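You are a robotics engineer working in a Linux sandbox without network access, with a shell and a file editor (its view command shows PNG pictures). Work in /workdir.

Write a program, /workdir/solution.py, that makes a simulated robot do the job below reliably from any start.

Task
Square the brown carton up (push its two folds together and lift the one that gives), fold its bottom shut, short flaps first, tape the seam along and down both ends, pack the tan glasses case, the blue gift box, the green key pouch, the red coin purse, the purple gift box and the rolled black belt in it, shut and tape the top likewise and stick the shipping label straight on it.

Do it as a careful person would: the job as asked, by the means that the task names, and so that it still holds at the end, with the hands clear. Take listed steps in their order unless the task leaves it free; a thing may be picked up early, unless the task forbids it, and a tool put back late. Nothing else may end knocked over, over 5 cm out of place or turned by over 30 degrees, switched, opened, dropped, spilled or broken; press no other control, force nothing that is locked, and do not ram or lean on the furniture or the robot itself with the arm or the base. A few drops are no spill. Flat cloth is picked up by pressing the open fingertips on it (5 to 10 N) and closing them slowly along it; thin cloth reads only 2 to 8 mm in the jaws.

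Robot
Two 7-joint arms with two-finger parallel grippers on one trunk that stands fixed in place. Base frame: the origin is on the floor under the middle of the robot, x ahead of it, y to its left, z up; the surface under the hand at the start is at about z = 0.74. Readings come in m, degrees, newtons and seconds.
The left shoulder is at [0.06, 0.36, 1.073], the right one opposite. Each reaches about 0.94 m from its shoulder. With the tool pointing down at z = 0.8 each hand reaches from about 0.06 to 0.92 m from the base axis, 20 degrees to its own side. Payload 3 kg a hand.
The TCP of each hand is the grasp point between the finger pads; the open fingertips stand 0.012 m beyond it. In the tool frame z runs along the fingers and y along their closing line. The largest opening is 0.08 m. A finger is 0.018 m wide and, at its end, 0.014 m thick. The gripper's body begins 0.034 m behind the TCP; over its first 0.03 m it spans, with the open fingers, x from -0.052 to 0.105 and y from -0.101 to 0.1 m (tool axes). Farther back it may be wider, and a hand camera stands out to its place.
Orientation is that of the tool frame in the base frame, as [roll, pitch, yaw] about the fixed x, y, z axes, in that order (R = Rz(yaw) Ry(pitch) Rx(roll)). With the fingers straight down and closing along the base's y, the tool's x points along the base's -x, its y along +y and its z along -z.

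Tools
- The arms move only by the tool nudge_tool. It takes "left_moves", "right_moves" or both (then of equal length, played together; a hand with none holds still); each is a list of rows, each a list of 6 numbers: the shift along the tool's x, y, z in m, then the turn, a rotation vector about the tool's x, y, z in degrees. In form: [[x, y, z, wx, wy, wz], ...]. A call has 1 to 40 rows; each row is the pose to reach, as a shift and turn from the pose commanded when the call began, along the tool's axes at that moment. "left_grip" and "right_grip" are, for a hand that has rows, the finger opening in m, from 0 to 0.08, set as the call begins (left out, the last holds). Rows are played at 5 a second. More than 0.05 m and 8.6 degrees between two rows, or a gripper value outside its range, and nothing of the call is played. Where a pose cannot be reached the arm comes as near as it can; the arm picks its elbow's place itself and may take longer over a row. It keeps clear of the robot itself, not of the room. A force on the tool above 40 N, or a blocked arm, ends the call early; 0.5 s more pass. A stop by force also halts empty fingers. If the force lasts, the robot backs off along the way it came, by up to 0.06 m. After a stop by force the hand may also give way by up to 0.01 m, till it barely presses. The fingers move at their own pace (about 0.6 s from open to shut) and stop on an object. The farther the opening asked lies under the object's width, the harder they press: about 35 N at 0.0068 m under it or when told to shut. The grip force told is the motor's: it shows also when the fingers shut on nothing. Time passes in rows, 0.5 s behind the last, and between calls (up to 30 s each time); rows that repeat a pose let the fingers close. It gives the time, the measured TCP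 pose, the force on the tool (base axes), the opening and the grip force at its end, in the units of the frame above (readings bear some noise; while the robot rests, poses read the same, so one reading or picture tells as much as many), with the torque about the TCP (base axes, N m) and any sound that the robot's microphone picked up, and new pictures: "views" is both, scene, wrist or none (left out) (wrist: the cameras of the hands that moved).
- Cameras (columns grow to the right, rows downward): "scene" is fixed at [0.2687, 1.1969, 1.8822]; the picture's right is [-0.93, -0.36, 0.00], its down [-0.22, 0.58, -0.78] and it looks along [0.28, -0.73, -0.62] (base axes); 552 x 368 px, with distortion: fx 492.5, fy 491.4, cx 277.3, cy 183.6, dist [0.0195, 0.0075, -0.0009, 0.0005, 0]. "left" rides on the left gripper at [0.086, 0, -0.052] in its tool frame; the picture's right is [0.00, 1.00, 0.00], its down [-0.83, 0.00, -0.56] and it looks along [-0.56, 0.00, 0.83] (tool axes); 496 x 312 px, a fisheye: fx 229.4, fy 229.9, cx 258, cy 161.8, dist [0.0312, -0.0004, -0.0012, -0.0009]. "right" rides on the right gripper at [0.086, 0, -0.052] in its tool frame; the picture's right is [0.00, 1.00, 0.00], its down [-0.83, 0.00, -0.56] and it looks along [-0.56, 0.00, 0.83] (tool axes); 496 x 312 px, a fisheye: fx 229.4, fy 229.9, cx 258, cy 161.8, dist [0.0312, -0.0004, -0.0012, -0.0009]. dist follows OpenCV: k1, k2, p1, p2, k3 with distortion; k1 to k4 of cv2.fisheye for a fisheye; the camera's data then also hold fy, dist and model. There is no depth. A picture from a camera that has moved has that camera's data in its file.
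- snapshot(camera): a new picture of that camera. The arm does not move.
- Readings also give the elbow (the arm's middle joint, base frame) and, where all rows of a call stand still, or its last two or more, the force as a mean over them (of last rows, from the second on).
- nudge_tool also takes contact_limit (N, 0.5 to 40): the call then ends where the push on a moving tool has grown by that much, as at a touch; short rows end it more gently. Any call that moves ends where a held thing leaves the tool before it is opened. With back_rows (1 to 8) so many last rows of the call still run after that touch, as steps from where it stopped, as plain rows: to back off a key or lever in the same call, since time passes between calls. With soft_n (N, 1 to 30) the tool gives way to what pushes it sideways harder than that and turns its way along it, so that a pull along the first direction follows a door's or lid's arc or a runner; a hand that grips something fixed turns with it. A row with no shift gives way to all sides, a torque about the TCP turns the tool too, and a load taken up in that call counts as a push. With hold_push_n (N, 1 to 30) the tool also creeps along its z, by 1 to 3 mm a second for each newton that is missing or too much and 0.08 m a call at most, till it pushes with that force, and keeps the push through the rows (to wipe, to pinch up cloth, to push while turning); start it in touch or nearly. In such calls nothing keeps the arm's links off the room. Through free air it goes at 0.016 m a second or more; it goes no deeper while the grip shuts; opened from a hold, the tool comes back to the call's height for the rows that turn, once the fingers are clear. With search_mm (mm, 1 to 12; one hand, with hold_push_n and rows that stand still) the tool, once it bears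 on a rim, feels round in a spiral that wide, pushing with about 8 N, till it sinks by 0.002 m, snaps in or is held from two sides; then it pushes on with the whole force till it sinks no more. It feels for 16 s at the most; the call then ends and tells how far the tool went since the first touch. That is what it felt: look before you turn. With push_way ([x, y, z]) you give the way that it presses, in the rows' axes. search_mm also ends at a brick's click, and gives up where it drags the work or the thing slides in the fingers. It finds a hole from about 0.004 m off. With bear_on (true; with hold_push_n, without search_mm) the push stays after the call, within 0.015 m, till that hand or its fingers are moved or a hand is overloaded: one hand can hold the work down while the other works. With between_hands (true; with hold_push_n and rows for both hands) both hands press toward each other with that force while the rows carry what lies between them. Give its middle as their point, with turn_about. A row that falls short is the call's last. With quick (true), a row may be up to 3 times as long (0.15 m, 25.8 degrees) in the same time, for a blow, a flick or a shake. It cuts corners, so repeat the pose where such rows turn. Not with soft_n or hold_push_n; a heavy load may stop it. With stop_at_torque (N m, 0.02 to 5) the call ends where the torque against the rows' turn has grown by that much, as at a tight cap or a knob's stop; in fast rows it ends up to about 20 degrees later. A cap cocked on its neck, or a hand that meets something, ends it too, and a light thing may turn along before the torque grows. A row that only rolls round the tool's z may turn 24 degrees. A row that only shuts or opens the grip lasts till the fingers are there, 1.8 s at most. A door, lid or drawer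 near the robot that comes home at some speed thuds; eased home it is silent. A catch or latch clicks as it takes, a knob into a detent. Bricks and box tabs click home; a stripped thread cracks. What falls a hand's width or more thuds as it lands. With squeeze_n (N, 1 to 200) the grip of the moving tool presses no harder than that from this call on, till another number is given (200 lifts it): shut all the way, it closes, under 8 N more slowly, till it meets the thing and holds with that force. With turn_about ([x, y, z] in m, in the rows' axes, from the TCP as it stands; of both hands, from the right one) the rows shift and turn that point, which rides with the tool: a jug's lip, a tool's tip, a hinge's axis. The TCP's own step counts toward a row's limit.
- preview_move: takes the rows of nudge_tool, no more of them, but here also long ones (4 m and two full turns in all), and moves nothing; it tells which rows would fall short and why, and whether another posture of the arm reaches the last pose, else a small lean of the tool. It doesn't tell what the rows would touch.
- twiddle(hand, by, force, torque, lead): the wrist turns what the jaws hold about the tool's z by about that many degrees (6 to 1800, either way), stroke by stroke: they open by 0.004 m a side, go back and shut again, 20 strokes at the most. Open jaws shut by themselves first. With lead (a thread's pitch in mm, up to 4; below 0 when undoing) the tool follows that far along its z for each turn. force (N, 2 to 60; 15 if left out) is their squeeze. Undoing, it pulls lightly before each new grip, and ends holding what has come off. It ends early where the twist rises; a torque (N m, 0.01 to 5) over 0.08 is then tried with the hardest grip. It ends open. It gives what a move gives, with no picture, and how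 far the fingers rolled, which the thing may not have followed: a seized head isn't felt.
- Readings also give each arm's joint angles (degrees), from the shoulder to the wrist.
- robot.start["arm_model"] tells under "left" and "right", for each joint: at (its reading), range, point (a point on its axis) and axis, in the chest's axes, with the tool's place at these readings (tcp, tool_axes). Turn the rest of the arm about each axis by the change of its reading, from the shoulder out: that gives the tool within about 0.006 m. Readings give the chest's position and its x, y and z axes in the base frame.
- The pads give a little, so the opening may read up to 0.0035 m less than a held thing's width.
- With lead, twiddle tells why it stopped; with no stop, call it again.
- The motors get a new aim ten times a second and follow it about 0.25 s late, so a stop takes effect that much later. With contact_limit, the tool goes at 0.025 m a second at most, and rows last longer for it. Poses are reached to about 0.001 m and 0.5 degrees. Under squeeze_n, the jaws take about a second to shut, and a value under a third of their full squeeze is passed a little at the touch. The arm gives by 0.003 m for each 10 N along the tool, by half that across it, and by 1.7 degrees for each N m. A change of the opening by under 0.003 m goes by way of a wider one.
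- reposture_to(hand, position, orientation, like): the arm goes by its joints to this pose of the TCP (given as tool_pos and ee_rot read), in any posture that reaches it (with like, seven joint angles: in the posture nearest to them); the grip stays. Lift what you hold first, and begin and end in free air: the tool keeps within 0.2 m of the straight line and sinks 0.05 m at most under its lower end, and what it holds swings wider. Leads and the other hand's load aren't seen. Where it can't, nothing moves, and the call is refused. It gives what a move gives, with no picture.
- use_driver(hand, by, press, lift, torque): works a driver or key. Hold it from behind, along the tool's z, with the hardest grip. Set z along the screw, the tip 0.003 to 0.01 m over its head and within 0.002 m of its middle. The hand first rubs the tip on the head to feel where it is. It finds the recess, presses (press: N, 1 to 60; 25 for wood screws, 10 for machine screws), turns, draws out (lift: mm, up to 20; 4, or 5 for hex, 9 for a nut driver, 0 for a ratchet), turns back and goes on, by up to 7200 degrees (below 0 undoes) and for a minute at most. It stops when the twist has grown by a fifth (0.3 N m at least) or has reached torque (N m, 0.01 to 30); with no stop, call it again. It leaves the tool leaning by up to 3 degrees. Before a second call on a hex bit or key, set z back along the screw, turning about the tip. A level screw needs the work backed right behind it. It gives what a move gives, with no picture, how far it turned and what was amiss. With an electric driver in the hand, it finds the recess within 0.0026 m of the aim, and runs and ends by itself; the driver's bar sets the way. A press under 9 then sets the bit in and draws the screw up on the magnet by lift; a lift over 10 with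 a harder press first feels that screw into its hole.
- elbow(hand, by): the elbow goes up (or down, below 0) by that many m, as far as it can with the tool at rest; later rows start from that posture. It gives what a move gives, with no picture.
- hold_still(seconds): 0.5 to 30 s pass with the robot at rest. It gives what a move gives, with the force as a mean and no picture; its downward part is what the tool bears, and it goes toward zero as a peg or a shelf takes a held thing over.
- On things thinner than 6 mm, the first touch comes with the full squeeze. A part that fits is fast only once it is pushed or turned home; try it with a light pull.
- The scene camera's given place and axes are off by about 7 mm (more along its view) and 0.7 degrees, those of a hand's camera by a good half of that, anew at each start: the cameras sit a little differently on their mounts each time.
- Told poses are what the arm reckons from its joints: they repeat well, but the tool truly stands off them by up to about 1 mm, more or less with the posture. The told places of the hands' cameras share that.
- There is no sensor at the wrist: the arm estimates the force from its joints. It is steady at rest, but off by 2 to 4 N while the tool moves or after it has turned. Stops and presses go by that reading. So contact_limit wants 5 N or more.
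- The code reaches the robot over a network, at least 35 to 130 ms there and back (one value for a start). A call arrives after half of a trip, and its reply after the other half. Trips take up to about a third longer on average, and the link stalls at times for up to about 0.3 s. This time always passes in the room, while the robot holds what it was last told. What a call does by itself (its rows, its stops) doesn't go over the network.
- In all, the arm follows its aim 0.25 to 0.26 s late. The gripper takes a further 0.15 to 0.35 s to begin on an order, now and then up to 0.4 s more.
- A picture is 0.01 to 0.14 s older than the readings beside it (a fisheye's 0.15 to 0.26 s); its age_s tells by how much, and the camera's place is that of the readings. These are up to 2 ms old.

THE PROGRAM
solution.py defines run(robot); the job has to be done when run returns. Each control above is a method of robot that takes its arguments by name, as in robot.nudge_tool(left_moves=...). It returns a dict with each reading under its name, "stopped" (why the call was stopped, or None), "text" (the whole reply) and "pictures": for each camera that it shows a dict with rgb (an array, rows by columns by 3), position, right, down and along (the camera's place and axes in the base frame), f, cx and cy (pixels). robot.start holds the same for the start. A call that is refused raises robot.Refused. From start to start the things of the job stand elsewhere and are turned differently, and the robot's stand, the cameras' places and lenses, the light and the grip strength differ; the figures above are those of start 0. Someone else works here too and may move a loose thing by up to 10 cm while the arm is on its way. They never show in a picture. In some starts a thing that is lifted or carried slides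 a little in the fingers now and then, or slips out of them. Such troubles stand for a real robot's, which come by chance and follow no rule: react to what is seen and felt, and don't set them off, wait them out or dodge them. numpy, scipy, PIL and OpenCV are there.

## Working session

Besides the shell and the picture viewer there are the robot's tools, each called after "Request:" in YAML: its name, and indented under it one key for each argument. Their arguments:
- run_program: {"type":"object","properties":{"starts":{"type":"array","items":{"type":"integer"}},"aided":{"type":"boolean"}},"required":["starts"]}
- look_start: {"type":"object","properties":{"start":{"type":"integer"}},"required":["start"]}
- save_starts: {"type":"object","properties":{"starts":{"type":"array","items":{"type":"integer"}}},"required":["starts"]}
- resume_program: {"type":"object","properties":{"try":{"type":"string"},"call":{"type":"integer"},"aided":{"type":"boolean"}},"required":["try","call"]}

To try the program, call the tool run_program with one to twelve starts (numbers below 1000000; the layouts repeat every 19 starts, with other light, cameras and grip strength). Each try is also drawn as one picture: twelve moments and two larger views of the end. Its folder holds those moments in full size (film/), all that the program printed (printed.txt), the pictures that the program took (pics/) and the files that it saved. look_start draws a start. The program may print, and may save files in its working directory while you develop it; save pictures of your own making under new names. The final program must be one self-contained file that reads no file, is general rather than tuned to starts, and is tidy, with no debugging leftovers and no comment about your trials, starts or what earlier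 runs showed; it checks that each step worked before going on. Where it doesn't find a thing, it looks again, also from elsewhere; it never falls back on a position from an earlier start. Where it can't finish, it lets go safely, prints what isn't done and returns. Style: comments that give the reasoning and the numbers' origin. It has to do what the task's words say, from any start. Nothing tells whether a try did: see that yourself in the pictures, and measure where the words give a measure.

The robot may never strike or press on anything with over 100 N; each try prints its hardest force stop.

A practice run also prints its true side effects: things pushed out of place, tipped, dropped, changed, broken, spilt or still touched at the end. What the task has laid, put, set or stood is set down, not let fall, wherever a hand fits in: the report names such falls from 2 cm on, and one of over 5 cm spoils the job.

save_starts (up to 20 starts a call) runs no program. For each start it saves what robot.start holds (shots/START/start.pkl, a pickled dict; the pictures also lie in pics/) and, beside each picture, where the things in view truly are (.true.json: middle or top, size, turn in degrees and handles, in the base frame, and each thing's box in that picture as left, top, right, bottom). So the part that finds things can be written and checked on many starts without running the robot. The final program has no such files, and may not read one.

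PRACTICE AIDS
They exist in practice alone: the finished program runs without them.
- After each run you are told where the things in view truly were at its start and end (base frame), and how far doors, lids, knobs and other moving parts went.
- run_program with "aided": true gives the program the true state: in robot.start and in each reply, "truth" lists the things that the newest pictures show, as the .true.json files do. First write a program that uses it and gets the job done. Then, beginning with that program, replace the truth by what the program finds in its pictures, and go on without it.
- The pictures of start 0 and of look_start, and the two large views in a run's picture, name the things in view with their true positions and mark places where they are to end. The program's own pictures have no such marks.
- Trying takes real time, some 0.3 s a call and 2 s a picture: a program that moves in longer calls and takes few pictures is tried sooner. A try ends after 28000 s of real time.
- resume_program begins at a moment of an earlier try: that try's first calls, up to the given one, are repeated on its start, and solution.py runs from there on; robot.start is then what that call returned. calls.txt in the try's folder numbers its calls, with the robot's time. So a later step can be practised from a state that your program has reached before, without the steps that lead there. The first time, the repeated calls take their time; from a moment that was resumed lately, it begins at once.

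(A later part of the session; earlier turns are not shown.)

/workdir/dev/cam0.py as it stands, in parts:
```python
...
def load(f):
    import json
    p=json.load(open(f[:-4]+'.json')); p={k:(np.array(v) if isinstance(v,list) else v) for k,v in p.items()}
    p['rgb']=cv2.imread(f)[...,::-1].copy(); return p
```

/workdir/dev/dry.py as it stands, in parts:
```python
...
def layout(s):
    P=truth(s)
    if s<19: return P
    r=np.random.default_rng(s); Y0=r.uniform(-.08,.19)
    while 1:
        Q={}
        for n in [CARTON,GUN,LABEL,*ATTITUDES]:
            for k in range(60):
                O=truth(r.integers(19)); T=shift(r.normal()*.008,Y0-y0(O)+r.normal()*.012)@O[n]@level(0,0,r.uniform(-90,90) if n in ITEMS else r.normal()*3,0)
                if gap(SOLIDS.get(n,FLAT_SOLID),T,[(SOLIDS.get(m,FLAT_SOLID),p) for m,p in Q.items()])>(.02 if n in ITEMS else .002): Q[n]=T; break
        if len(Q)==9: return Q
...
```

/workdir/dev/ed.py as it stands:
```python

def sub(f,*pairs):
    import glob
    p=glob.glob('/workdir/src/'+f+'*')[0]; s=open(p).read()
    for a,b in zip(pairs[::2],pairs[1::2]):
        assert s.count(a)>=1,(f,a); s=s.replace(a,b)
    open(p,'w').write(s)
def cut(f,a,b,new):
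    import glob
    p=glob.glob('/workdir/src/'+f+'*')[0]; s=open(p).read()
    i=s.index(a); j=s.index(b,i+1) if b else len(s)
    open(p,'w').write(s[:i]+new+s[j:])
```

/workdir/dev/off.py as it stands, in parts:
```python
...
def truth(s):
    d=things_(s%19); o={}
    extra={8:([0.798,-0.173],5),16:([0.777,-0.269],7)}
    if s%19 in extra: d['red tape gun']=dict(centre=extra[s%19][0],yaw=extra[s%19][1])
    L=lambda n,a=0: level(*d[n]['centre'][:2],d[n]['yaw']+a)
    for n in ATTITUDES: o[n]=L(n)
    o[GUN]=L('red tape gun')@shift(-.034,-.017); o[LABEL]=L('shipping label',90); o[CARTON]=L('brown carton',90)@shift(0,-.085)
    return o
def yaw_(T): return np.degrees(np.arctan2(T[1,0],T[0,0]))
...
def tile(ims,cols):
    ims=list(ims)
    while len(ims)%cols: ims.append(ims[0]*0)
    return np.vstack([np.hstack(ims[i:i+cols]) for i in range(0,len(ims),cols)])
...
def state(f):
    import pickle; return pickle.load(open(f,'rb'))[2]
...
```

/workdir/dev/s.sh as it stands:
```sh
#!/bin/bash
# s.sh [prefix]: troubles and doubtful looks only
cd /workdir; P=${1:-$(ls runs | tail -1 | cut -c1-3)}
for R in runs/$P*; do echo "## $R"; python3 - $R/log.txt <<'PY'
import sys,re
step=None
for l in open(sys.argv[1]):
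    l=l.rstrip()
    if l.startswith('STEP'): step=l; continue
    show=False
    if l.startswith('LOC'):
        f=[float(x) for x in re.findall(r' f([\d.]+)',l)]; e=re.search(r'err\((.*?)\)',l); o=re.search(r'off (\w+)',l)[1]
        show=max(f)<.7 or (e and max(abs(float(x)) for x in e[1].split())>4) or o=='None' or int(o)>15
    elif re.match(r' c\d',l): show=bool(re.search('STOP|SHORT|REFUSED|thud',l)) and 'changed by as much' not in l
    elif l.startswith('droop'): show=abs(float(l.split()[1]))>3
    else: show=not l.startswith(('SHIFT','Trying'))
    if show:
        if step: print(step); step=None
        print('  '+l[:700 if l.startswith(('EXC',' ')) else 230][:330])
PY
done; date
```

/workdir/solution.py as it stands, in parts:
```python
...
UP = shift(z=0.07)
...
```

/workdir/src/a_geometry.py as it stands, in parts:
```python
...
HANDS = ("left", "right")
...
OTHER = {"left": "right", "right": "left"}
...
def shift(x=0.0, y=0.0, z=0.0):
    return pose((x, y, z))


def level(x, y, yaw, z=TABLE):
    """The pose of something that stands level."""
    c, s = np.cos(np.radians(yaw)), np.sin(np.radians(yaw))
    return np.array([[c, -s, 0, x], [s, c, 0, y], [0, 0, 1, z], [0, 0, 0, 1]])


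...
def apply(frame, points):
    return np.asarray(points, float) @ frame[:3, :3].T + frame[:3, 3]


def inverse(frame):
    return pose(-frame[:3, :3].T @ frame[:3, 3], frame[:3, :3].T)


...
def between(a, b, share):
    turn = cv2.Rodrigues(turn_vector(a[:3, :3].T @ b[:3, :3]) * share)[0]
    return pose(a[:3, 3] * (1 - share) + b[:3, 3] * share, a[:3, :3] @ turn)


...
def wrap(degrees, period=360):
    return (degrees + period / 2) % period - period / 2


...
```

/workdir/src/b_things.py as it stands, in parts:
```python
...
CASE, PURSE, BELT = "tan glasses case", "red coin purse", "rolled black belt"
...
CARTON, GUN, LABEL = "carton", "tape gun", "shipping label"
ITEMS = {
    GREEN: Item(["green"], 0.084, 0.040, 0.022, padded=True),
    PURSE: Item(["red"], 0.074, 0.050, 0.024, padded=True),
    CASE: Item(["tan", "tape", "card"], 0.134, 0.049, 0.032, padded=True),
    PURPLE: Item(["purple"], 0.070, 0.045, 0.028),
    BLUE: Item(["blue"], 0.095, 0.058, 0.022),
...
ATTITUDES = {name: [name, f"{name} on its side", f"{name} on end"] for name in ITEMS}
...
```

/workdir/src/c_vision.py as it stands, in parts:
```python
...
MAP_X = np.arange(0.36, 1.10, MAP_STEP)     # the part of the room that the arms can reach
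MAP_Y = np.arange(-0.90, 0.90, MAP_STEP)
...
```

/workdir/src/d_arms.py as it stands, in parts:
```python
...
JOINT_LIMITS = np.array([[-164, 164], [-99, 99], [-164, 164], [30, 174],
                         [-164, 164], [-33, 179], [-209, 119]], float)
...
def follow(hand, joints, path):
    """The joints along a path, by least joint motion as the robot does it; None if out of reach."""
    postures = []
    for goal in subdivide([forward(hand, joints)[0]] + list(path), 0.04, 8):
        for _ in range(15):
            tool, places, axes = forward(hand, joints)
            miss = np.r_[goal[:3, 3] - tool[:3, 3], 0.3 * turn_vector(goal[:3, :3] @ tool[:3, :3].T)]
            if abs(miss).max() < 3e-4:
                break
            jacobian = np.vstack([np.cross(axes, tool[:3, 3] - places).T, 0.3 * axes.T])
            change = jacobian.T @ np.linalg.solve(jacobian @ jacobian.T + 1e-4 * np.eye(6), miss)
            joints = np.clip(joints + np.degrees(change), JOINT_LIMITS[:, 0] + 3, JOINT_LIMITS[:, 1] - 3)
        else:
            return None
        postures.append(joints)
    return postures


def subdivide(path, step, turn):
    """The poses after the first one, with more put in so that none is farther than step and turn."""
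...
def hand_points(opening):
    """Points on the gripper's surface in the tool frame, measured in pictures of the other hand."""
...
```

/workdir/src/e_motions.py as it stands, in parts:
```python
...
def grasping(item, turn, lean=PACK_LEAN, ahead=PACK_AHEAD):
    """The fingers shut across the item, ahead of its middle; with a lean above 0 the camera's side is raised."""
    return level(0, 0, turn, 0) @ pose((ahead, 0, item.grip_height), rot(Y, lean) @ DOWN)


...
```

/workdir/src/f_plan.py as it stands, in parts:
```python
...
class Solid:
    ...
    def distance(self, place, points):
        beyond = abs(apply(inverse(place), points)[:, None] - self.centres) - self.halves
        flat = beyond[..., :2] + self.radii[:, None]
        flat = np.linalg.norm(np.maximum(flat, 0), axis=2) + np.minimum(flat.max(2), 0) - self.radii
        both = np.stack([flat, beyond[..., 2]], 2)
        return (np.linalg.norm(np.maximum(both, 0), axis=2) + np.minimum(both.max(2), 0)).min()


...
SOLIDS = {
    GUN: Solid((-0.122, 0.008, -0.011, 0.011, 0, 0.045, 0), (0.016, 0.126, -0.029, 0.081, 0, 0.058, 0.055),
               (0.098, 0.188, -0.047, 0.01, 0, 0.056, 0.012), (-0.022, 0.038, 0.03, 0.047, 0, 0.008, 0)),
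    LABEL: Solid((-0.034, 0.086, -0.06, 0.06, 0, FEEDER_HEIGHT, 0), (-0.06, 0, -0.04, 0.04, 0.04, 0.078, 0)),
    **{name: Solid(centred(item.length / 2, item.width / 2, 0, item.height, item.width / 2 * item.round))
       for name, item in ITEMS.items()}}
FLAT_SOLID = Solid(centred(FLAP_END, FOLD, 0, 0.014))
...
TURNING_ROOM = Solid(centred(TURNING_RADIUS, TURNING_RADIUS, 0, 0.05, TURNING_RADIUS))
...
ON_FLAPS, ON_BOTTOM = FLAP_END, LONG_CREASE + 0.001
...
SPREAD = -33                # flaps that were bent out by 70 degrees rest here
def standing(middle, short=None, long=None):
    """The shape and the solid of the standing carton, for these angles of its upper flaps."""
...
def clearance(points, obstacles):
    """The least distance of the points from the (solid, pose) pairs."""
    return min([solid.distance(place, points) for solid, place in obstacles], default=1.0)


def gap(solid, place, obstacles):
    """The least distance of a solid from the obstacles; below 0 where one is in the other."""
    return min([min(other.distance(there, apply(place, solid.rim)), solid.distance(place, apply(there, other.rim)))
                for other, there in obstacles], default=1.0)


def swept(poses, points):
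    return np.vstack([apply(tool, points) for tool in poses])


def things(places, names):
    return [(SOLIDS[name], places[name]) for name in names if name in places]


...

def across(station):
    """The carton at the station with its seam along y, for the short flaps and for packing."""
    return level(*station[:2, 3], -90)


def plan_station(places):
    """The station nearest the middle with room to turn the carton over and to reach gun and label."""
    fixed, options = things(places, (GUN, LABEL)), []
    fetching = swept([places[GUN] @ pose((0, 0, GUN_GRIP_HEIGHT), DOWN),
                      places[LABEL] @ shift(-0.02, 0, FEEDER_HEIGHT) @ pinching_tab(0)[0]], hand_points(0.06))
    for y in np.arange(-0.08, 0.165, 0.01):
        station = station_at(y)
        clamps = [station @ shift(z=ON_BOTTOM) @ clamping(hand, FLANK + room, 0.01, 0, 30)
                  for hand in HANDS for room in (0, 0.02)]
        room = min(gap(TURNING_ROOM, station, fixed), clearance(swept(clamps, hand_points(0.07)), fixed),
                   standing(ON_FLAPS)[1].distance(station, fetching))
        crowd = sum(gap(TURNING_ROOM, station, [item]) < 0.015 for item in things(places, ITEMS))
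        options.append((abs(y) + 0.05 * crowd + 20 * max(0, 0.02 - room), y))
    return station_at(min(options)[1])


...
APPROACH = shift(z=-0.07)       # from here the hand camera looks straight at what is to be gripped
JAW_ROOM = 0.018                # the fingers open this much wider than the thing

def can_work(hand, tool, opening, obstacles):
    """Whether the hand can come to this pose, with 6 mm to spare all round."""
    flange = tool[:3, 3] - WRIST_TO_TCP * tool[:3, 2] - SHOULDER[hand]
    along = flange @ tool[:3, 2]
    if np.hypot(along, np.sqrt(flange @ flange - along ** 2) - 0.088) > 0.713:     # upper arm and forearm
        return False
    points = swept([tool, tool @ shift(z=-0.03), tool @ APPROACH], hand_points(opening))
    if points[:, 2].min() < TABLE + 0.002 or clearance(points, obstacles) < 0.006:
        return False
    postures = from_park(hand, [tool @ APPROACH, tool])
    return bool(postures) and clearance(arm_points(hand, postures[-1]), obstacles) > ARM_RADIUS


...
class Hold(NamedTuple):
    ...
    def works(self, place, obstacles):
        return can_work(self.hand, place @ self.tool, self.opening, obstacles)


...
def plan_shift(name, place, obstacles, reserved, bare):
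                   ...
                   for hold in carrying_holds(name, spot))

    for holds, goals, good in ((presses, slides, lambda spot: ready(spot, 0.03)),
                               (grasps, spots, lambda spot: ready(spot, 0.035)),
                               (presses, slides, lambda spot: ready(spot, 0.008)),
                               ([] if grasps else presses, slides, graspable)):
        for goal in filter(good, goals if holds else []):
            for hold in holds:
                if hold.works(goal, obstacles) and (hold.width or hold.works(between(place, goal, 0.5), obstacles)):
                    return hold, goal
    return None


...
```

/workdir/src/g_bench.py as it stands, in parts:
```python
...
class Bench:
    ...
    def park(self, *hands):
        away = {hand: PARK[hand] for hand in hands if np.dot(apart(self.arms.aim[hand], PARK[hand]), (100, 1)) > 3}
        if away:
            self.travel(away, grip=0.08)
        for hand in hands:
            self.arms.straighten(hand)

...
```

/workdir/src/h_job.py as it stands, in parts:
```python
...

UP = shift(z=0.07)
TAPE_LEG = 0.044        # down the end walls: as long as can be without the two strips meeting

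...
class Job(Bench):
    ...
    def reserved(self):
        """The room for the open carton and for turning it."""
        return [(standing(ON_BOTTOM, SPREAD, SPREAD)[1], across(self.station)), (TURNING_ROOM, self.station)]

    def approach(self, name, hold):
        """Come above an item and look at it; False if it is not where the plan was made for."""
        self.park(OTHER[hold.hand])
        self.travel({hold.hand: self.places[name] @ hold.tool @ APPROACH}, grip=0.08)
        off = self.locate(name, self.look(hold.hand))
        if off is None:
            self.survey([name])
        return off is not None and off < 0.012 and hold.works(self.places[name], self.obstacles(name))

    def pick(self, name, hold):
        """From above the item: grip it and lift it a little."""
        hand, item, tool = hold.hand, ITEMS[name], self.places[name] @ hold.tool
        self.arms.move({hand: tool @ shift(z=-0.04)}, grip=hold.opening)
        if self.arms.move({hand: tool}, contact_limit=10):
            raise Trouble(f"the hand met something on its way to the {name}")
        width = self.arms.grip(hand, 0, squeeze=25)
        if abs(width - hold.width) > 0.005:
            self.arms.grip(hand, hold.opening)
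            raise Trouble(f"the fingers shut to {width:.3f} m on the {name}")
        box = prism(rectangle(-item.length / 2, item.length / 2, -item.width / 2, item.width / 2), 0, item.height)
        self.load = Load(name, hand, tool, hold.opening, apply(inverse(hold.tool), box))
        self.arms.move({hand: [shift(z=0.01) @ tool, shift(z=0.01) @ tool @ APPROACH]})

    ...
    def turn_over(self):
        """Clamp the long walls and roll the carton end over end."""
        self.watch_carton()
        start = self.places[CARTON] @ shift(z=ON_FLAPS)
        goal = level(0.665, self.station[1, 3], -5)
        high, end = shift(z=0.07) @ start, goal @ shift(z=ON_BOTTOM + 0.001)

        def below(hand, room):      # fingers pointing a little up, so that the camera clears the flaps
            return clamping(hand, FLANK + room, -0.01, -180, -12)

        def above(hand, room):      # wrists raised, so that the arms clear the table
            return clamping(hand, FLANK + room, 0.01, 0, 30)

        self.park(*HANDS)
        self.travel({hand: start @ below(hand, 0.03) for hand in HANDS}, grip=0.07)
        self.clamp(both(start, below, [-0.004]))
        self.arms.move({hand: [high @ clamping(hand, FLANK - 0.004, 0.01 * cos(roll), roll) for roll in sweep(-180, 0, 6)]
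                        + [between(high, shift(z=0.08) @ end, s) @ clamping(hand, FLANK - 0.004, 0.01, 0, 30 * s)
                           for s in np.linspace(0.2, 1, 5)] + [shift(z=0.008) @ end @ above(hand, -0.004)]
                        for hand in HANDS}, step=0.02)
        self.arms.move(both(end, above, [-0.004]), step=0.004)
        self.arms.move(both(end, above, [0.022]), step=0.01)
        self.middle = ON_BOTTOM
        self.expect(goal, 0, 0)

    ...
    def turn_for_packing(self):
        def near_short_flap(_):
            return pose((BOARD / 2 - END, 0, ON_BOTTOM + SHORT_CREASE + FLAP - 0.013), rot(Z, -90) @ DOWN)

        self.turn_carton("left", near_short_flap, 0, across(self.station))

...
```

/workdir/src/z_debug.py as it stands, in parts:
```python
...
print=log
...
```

```bash
cd /workdir; cat > /tmp/e.py <<'EOF'
exec(open('/workdir/dev/ed.py').read())
cut('f_','def across(','def plan_station','''def across(station):
    """The carton bottom up with its seam along y, so that each hand has a short flap."""
    return level(0.645, station[1, 3], -90)


def packing_place(station):
    """The same for the top; on the left it is brought near enough for the right hand to reach into it."""
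    y = min(station[1, 3], 0.1)
    return level(0.645 - 0.45 * max(y, 0), y, -90)


''')
sub('f_','''        room = min(gap(TURNING_ROOM, station, fixed), clearance(swept(clamps, hand_points(0.07)), fixed),
                   standing(ON_FLAPS)[1].distance(station, fetching))
''','''        room = min(gap(TURNING_ROOM, station, fixed), clearance(swept(clamps, hand_points(0.07)), fixed),
                   carton.distance(station, fetching),
                   *(gap(carton, between(place(station), station, share), fixed)
                     for place in (across, packing_place) for share in (0, 0.3, 0.6)))
''','fixed, options = things(places, (GUN, LABEL)), []','fixed, carton, options = things(places, (GUN, LABEL)), standing(ON_FLAPS)[1], []',
'points = swept([tool, tool @ shift(z=-0.03), tool @ APPROACH], hand_points(opening))','points = swept([tool, tool @ shift(z=-0.03), tool @ APPROACH, shift(z=0.03) @ tool, UP @ tool], hand_points(opening))',
'JAW_ROOM = ','UP = shift(z=0.07)\nJAW_ROOM = ',
'''                if hold.works(goal, obstacles) and (hold.width or hold.works(between(place, goal, 0.5), obstacles)):
''','''                passed = [goal] if hold.width else subdivide([place, goal], 0.025, 90)[::-1]
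                if all(hold.works(spot, obstacles) for spot in passed):
''')
sub('h_','UP = shift(z=0.07)\n','','[shift(z=0.01) @ tool, shift(z=0.01) @ tool @ APPROACH]','[shift(z=0.01) @ tool, UP @ tool]',
'''        return [(standing(ON_BOTTOM, SPREAD, SPREAD)[1], across(self.station)), (TURNING_ROOM, self.station)]''',
'''        return [(standing(ON_BOTTOM, SPREAD, SPREAD)[1], packing_place(self.station))] + [
            (TURNING_ROOM, between(place(self.station), self.station, 0.5)) for place in (across, packing_place)]''',
'near_short_flap, 0, across(self.station))','near_short_flap, 0, packing_place(self.station))',
'''        self.park(OTHER[hold.hand])
''','''        self.park(*HANDS)
''')
sub('d_','JOINT_LIMITS[:, 0] + 3, JOINT_LIMITS[:, 1] - 3','JOINT_LIMITS[:, 0] + SPARE, JOINT_LIMITS[:, 1] - SPARE','LINKS = ','SPARE = np.array([3, 3, 3, 3, 5, 6, 8])     # plans keep this far from the limits\nLINKS = ')
EOF
python3 /tmp/e.py; cat > /tmp/t.py <<'EOF'
__name__='x'
exec(open('/workdir/dev/dry.py').read())
import pickle
for f in sorted(glob.glob('/workdir/runs/0[56]0*/state_9.pkl')):
    b=state(f)['bare']; r=np.flatnonzero(b.sum(1)>200); c=np.flatnonzero(b.sum(0)>40); print(f[14:26],MAP_X[r[0]].round(3),MAP_X[np.flatnonzero(b.any(1))[0]].round(3),MAP_Y[c[[0,-1]]].round(2))
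ims=[]
for k in (24,25,26,36,44,53,57,69):
    P=layout(k); im=np.full((300,400,3),255,np.uint8); st=plan_station(P); yc=-.35 if k in(53,69) else .25
    for n,(s,p) in [(n,(SOLIDS.get(n,FLAT_SOLID),p)) for n,p in P.items()]+[('',(standing(ON_BOTTOM,SPREAD,SPREAD)[1],packing_place(st)))]:
        px=lambda q:(int(200-(q[1]-yc)*550),int((1.03-q[0])*550))
        for q in apply(p,s.rim): cv2.circle(im,px(q),1,(0,0,0) if n else (0,0,255),-1)
        cv2.putText(im,n[:3],px(p[:3,3]+[0,.02,0]),0,.4,(255,0,0))
    cv2.putText(im,str(k),(5,20),0,.6,0); ims.append(im)
cv2.imwrite('/tmp/m.png',tile(ims,4))
print([round(min(gap(SOLIDS[n],truth(s)[n],things(truth(s),[LABEL])) for n in ATTITUDES),3) for s in range(19)])
EOF
python3 /tmp/t.py
```

```text
050_start116 0.552 0.552 [-0.63  0.53]
050_start120 0.552 0.54 [-0.58  0.58]
050_start125 0.552 0.54 [-0.5   0.68]
050_start129 0.552 0.552 [-0.58  0.58]
060_start133 0.552 0.54 [-0.68  0.48]
060_start137 0.552 0.54 [-0.4   0.78]
060_start140 0.552 0.54 [-0.4   0.78]
060_start143 0.548 0.536 [-0.54  0.63]
[np.float64(0.039), np.float64(0.019), np.float64(0.026), np.float64(0.032), np.float64(0.057), np.float64(0.041), np.float64(0.03), np.float64(0.018), np.float64(0.041), np.float64(0.047), np.float64(0.027), np.float64(0.034), np.float64(0.026), np.float64(0.038), np.float64(0.043), np.float64(0.07), np.float64(0.027), np.float64(0.082), np.float64(0.036)]
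```

View /tmp/m.png

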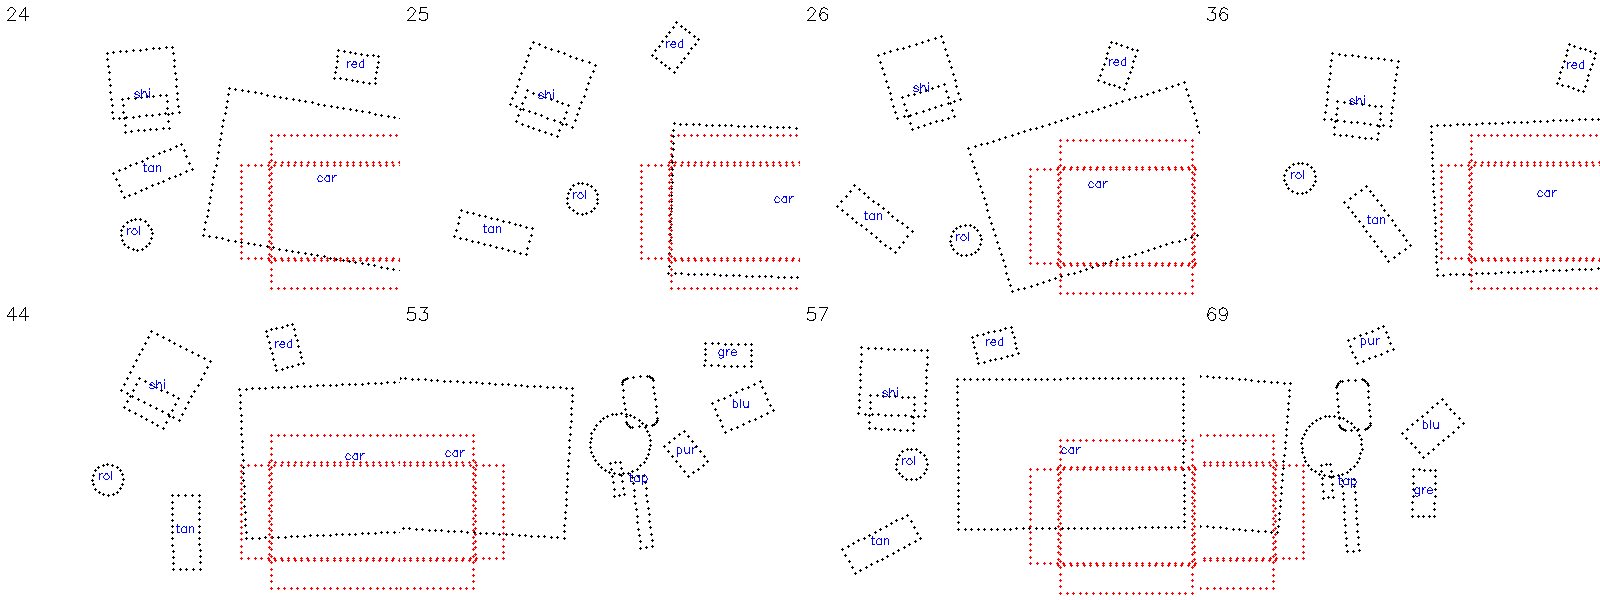

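```bash
cd /workdir && sed -i 's/                if gap(SOLIDS.get(n,FLAT_SOLID),T,/                if min(np.hypot(*(T[:3,3]-SHOULDER[h])[:2]) for h in HANDS)<.886 and gap(SOLIDS.get(n,FLAT_SOLID),T,/' dev/dry.py; time OMP_NUM_THREADS=1 python3 dev/dry.py "range(60)" | awk 'NF>3' | cut -c1-330
```

```text
10 st-0.00 sh2 17:l shipping@pick83 0 
19 st-0.00 sh1 12:r j7@approach65 2, 12:r j7@pick74 2, 12:r j7@pick75 2, 12:r j7@pick83 2, 12:r j7@pack465 3 
22 st-0.00 sh3 16:r j7@pack465 5 
31 st0.10 sh2 12:r j7@approach65 2, 12:r j7@pick74 2, 12:r j7@pick75 3, 12:r j7@pick83 3, 12:r j7@pack465 3 
35 st-0.00 sh3 13:l j7@pack465 5 
41 st0.08 sh2 1:r j4@make_room168 4, 15:l j4@approach65 3 
43 st0.04 sh3 12:r j4@approach65 5, 15:l shipping@pick83 -4 
44 st-0.00 sh4 13:l j7@pack465 4 
real	6m54.449s
user	12m15.721s
sys	0m0.790s
```

```bash
cd /workdir && cat > dev/inhand.py <<'EOF'
exec(open('/workdir/dev/off.py').read())
import pickle
for R in sys.argv[1:]:
    o=[]
    for f in sorted(glob.glob(R+'/loc_*.pkl'),key=lambda f:int(re.findall(r'\d+',f)[-1])):
        d=pickle.load(open(f,'rb'))
        if d['name']==CARTON and len(d['views'])==1:
            T=d['views'][0][2]
            for n in ATTITUDES:
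                t=d['truth'].get(n)
                if t and np.linalg.norm(t['centre']-T[:3,3])<.06:
                    I=T@inverse(grasping(ITEMS[n],0)); o.append('%s %s t%d y%.0f'%(n[:3],((apply(inverse(I),t['centre'])-[0,0,ITEMS[n].height/2])*1000).round().astype(int),t['tilt'],wrap(t['yaw']-yaw_(I),180)*(n!=BELT)))
    print(R[5:],*o,sep=' | ')
EOF
python3 dev/inhand.py runs/05[2-6]* runs/060*
```

```text
052_start129 | gre [3 0 1] t1 y1 | red [1 1 0] t0 y0 | tan [1 0 0] t0 y-0 | pur [1 0 0] t0 y-0
053_start129 | tan [1 0 0] t1 y1
054_start129 | tan [1 0 0] t0 y1
055_start129 | tan [1 0 0] t1 y1 | pur [1 0 0] t0 y1 | gre [3 0 0] t0 y0 | red [1 0 1] t1 y-0 | blu [0 0 0] t0 y-0 | rol [1 0 0] t0 y-0
056_start129 | blu [0 0 0] t0 y0 | red [2 1 1] t1 y0 | gre [3 0 0] t0 y-0 | tan [1 0 1] t1 y0 | pur [-1  0  0] t0 y0 | rol [1 1 0] t0 y-0
060_start133 | blu [-1 -1  0] t0 y-1 | red [ 1 -1  0] t0 y0 | gre [ 1 -1  0] t0 y-0 | tan [1 1 0] t0 y1 | pur [-3  0 -1] t0 y0 | rol [1 0 0] t0 y-0
060_start137
060_start140
060_start143 | blu [-2  0  0] t0 y0 | red [1 0 0] t0 y0 | gre [1 0 0] t0 y-1 | tan [ 2 -1  0] t0 y-0 | pur [-2  0  0] t0 y-1 | rol [1 0 0] t0 y-0
```

```bash
cd /workdir; wc -l src/*.py
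```

```text
   104 src/a_geometry.py
   128 src/b_things.py
   228 src/c_vision.py
   210 src/d_arms.py
   146 src/e_motions.py
   295 src/f_plan.py
   158 src/g_bench.py
   625 src/h_job.py
    18 src/mk.py
   102 src/z_debug.py
  2014 total
```

```bash
cd /workdir; cat src/a_geometry.py src/b_things.py
```

```text
"""Erect a flat carton, tape its bottom, pack six things, tape its top and label it.

Lengths are in m, angles in degrees, forces in N; a pose is a 4 x 4 matrix in the base frame.
Every place comes from the hand cameras: models of known size are fitted to the outlines in
the pictures, and each thing is looked at again just before it is touched.
"""
from functools import partial
from itertools import islice, product
from typing import NamedTuple

import cv2
import numpy as np
from scipy.ndimage import binary_fill_holes
from scipy.optimize import least_squares
from scipy.spatial import ConvexHull
from scipy.spatial.transform import Rotation

# ---------------------------------------------------------------------------- geometry

X, Y, Z = np.eye(3)
DOWN = np.diag([-1.0, 1.0, -1.0])       # fingers down, closing along y, camera toward the robot
HANDS = ("left", "right")
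SIDE = {"left": 1, "right": -1}
OTHER = {"left": "right", "right": "left"}
TABLE = 0.74
TIP = 0.012                             # the fingertips stand this far beyond the TCP
FINGER_HALF_WIDTH = 0.009
FINGER_THICKNESS = 0.014


class Trouble(Exception):
    """A step did not work; the text says what was seen or felt."""


def rot(axis, degrees):
    return cv2.Rodrigues(axis * np.radians(degrees))[0]


def pose(position=(0, 0, 0), rotation=np.eye(3)):
    result = np.eye(4)
    result[:3, :3], result[:3, 3] = rotation, position
    return result


def shift(x=0.0, y=0.0, z=0.0):
    return pose((x, y, z))


def level(x, y, yaw, z=TABLE):
    """The pose of something that stands level."""
    c, s = np.cos(np.radians(yaw)), np.sin(np.radians(yaw))
    return np.array([[c, -s, 0, x], [s, c, 0, y], [0, 0, 1, z], [0, 0, 0, 1]])


def at(place, rotation, point=(0, 0, TIP)):
    """The tool pose that brings a point of the tool to a place."""
    return pose(np.asarray(place, float) - rotation @ np.asarray(point, float), rotation)


def apply(frame, points):
    return np.asarray(points, float) @ frame[:3, :3].T + frame[:3, 3]


def inverse(frame):
    return pose(-frame[:3, :3].T @ frame[:3, 3], frame[:3, :3].T)


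def turn_vector(rotation):
    return cv2.Rodrigues(np.ascontiguousarray(rotation))[0].ravel()


def between(a, b, share):
    turn = cv2.Rodrigues(turn_vector(a[:3, :3].T @ b[:3, :3]) * share)[0]
    return pose(a[:3, 3] * (1 - share) + b[:3, 3] * share, a[:3, :3] @ turn)


def apart(a, b):
    """Distance and angle between two poses."""
    return (np.linalg.norm(a[:3, 3] - b[:3, 3]),
            np.degrees(np.linalg.norm(turn_vector(a[:3, :3].T @ b[:3, :3]))))


def steps_needed(a, b, step, turn):
    distance, angle = apart(a, b)
    return max(1, int(np.ceil(max(distance / step, angle / turn) - 1e-6)))


def wrap(degrees, period=360):
    return (degrees + period / 2) % period - period / 2


def sweep(start, end, step):
    """Evenly spaced values from start to end, both included, at most step apart."""
    return np.linspace(start, end, int(np.ceil(abs(end - start) / step)) + 1)


def sin(degrees):
    return np.sin(np.radians(degrees))


def cos(degrees):
    return np.cos(np.radians(degrees))


# ---------------------------------------------------------------------------- the things
# All sizes in this section are measured on the things themselves.

def rectangle(x0, x1, y0, y1):
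    return np.array([[x0, y0], [x1, y0], [x1, y1], [x0, y1]], float)


def rounded(length, width, radius, x=0.0, y=0.0):
    """A rectangle with round corners; a disc if both sides are twice the radius."""
    angles = np.arange(9, 360, 18)
    ring = np.column_stack([cos(angles), sin(angles)])
    return radius * ring + np.sign(ring) * [length / 2 - radius, width / 2 - radius] + [x, y]


def disc(x, y, radius):
    return rounded(2 * radius, 2 * radius, radius, x, y)


def prism(outline, z0, z1):
    """A convex part, as its lower and upper ring of corners."""
    return np.array([np.column_stack([outline, np.full(len(outline), z)]) for z in (z0, z1)])


class Shape:
    """Convex parts that share their colours, with sample points along their edges.

    heights are those at which the whole ground plan lies within the thing.
    """

    def __init__(self, colours, heights, parts, spacing=0.005):
        self.colours, self.heights, self.parts = colours, heights, parts
        points, tangents = [], []
        for low, high in parts:
            for starts, ends in ((low, np.roll(low, 1, 0)), (high, np.roll(high, 1, 0)), (low, high)):
                for start, end in zip(starts, ends):
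                    length = np.linalg.norm(end - start)
                    count = int(length / spacing + 0.7)
                    points += [start + (end - start) * (i + 0.5) / count for i in range(count)]
                    tangents += [(end - start) / length] * count
        self.points, self.tangents = np.array(points), np.array(tangents)


class Item:
    """A thing to pack. Its frame lies on the table under its middle, x along its length."""

    def __init__(self, colours, length, width, height, padded=False):
        self.length, self.width, self.height = length, width, height
        self.round, self.padded = length == width, padded
        self.grip_height = 0.8 * height     # so high that the fingertips stay off the floor in a tilt
        if padded:                          # its rounded cover looks 2 mm larger all round than it grips
            part = prism(rounded(length + 0.004, width + 0.004, 0.013), 0.004, height - 0.004)
        elif self.round:
            part = prism(disc(0, 0, width / 2), 0, height)
        elif length == height:              # a round thing on its rim
            part = prism(disc(0, height / 2, height / 2), -width / 2, width / 2)[..., [0, 2, 1]]
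        else:
            part = prism(rectangle(-length / 2, length / 2, -width / 2, width / 2), 0, height)
        self.shape = Shape(colours, (0.25 * height, 0.75 * height), [part], 0.004)


CASE, PURSE, BELT = "tan glasses case", "red coin purse", "rolled black belt"
BLUE, GREEN, PURPLE = "blue gift box", "green key pouch", "purple gift box"
CARTON, GUN, LABEL = "carton", "tape gun", "shipping label"
ITEMS = {
    GREEN: Item(["green"], 0.084, 0.040, 0.022, padded=True),
    PURSE: Item(["red"], 0.074, 0.050, 0.024, padded=True),
    CASE: Item(["tan", "tape", "card"], 0.134, 0.049, 0.032, padded=True),
    PURPLE: Item(["purple"], 0.070, 0.045, 0.028),
    BLUE: Item(["blue"], 0.095, 0.058, 0.022),
    BELT: Item(["dark", "beige"], 0.056, 0.056, 0.030),
}
# What has slipped from the fingers may land on a narrow face; until it is laid flat it counts as another item.
ATTITUDES = {name: [name, f"{name} on its side", f"{name} on end"] for name in ITEMS}
ITEMS.update({attitude: Item(item.shape.colours, along, item.height, up, item.padded)
              for name, item in ITEMS.items()
              for attitude, along, up in zip(ATTITUDES[name][1:], (item.length, item.width), (item.width, item.length))})

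# The gun lies on its side. It is gripped as near its heavy roll as the fingers fit; its frame is on
# the table under that place, x toward the roller. It is known by its red handle and hub.
GUN_GRIP_HEIGHT = 0.029
GUN_HANDLE_WIDTH = 0.022
GUN_SHAPE = Shape(["red"], [0.042], [prism(rectangle(-0.120, 0.008, -0.011, 0.011), 0.015, 0.043),
                                     prism(disc(0.071, 0.026, 0.038), 0.053, 0.055)])

# The label's frame is on the table under its middle, x from its free end into the feeder.
LABEL_LENGTH, LABEL_WIDTH, FEEDER_HEIGHT = 0.114, 0.076, 0.075
LABEL_OUTLINE = rectangle(-LABEL_LENGTH / 2, LABEL_LENGTH / 2, -LABEL_WIDTH / 2, LABEL_WIDTH / 2)
LABEL_SHAPE = Shape(["white"], [FEEDER_HEIGHT], [prism(LABEL_OUTLINE, FEEDER_HEIGHT - 0.0002, FEEDER_HEIGHT)])

# The carton: inner length and width, board, flaps, and the flaps' creases from the walls' middle.
LENGTH, WIDTH, BOARD, FLAP = 0.240, 0.170, 0.004, 0.085
SHORT_CREASE, LONG_CREASE = 0.047, 0.051
END, FLANK = LENGTH / 2 + BOARD, WIDTH / 2 + BOARD      # outer faces of the short and long walls
FLAP_END = LONG_CREASE + FLAP
FOLD = (LENGTH + WIDTH) / 2                             # the flat carton's folds from its middle
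CARD = ["card", "tan", "tape", "beige"]                 # card looks richer in shadow, paler at a slant

# The flat carton's frame: x along its folds, away from the robot. The right fold is the higher.
FLAT_SHAPE = Shape(["card"], [0.007], [prism(rectangle(-FLAP_END, FLAP_END, -FOLD, 0.032), 0.010, 0.014),
                                       prism(rectangle(-0.132, 0.132, -FOLD, FOLD), 0.005, 0.008),
                                       prism(rectangle(-FLAP_END, FLAP_END, -0.032, FOLD), 0.0, 0.004)], 0.008)


def tube_shape(angle):
    """The opened carton lying on a long wall, its short walls at this angle to the table."""
    rise = WIDTH * np.array([-cos(angle), sin(angle)]) + [0, BOARD]
    left, right = np.array([END, BOARD / 2]), np.array([-END, BOARD / 2])
    section = np.array([right, left, left + rise, right + rise])
    return Shape(CARD, (0.01, WIDTH), [np.roll(prism(section, -0.134, 0.134), 1, axis=2)], 0.008)


def box_shape(middle, short=None, long=None):
    """The standing carton, x along its seam, with the middle of its walls at this height.

    short and long are the angles of the upper flaps (0 upright, 90 shut), one for both or one for each,
    the one toward +x or +y first; None leaves them out.
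    """
    parts = [prism(rectangle(-x, x, -y, y), 0.002, middle + LONG_CREASE)       # the walls leave the corners open
             for x, y in ((END, WIDTH / 2 - 0.001), (LENGTH / 2 - 0.001, FLANK))]
    for yaw, reach, half, crease, angle in ((0, END, WIDTH / 2, SHORT_CREASE, short),
                                            (90, FLANK, LENGTH / 2, LONG_CREASE, long)):
        if angle is not None:
            flap = prism(rectangle(-BOARD / 2, BOARD / 2, 0.002 - half, half - 0.002), 0, FLAP)
            parts += [apply(level(0, 0, yaw + turn, middle + crease) @ pose((reach - BOARD / 2, 0, 0), rot(Y, -bend)), flap)
                      for turn, bend in zip((0, 180), np.broadcast_to(angle, 2))]
    return Shape(CARD, (0.01, middle + SHORT_CREASE), parts, 0.008)
```

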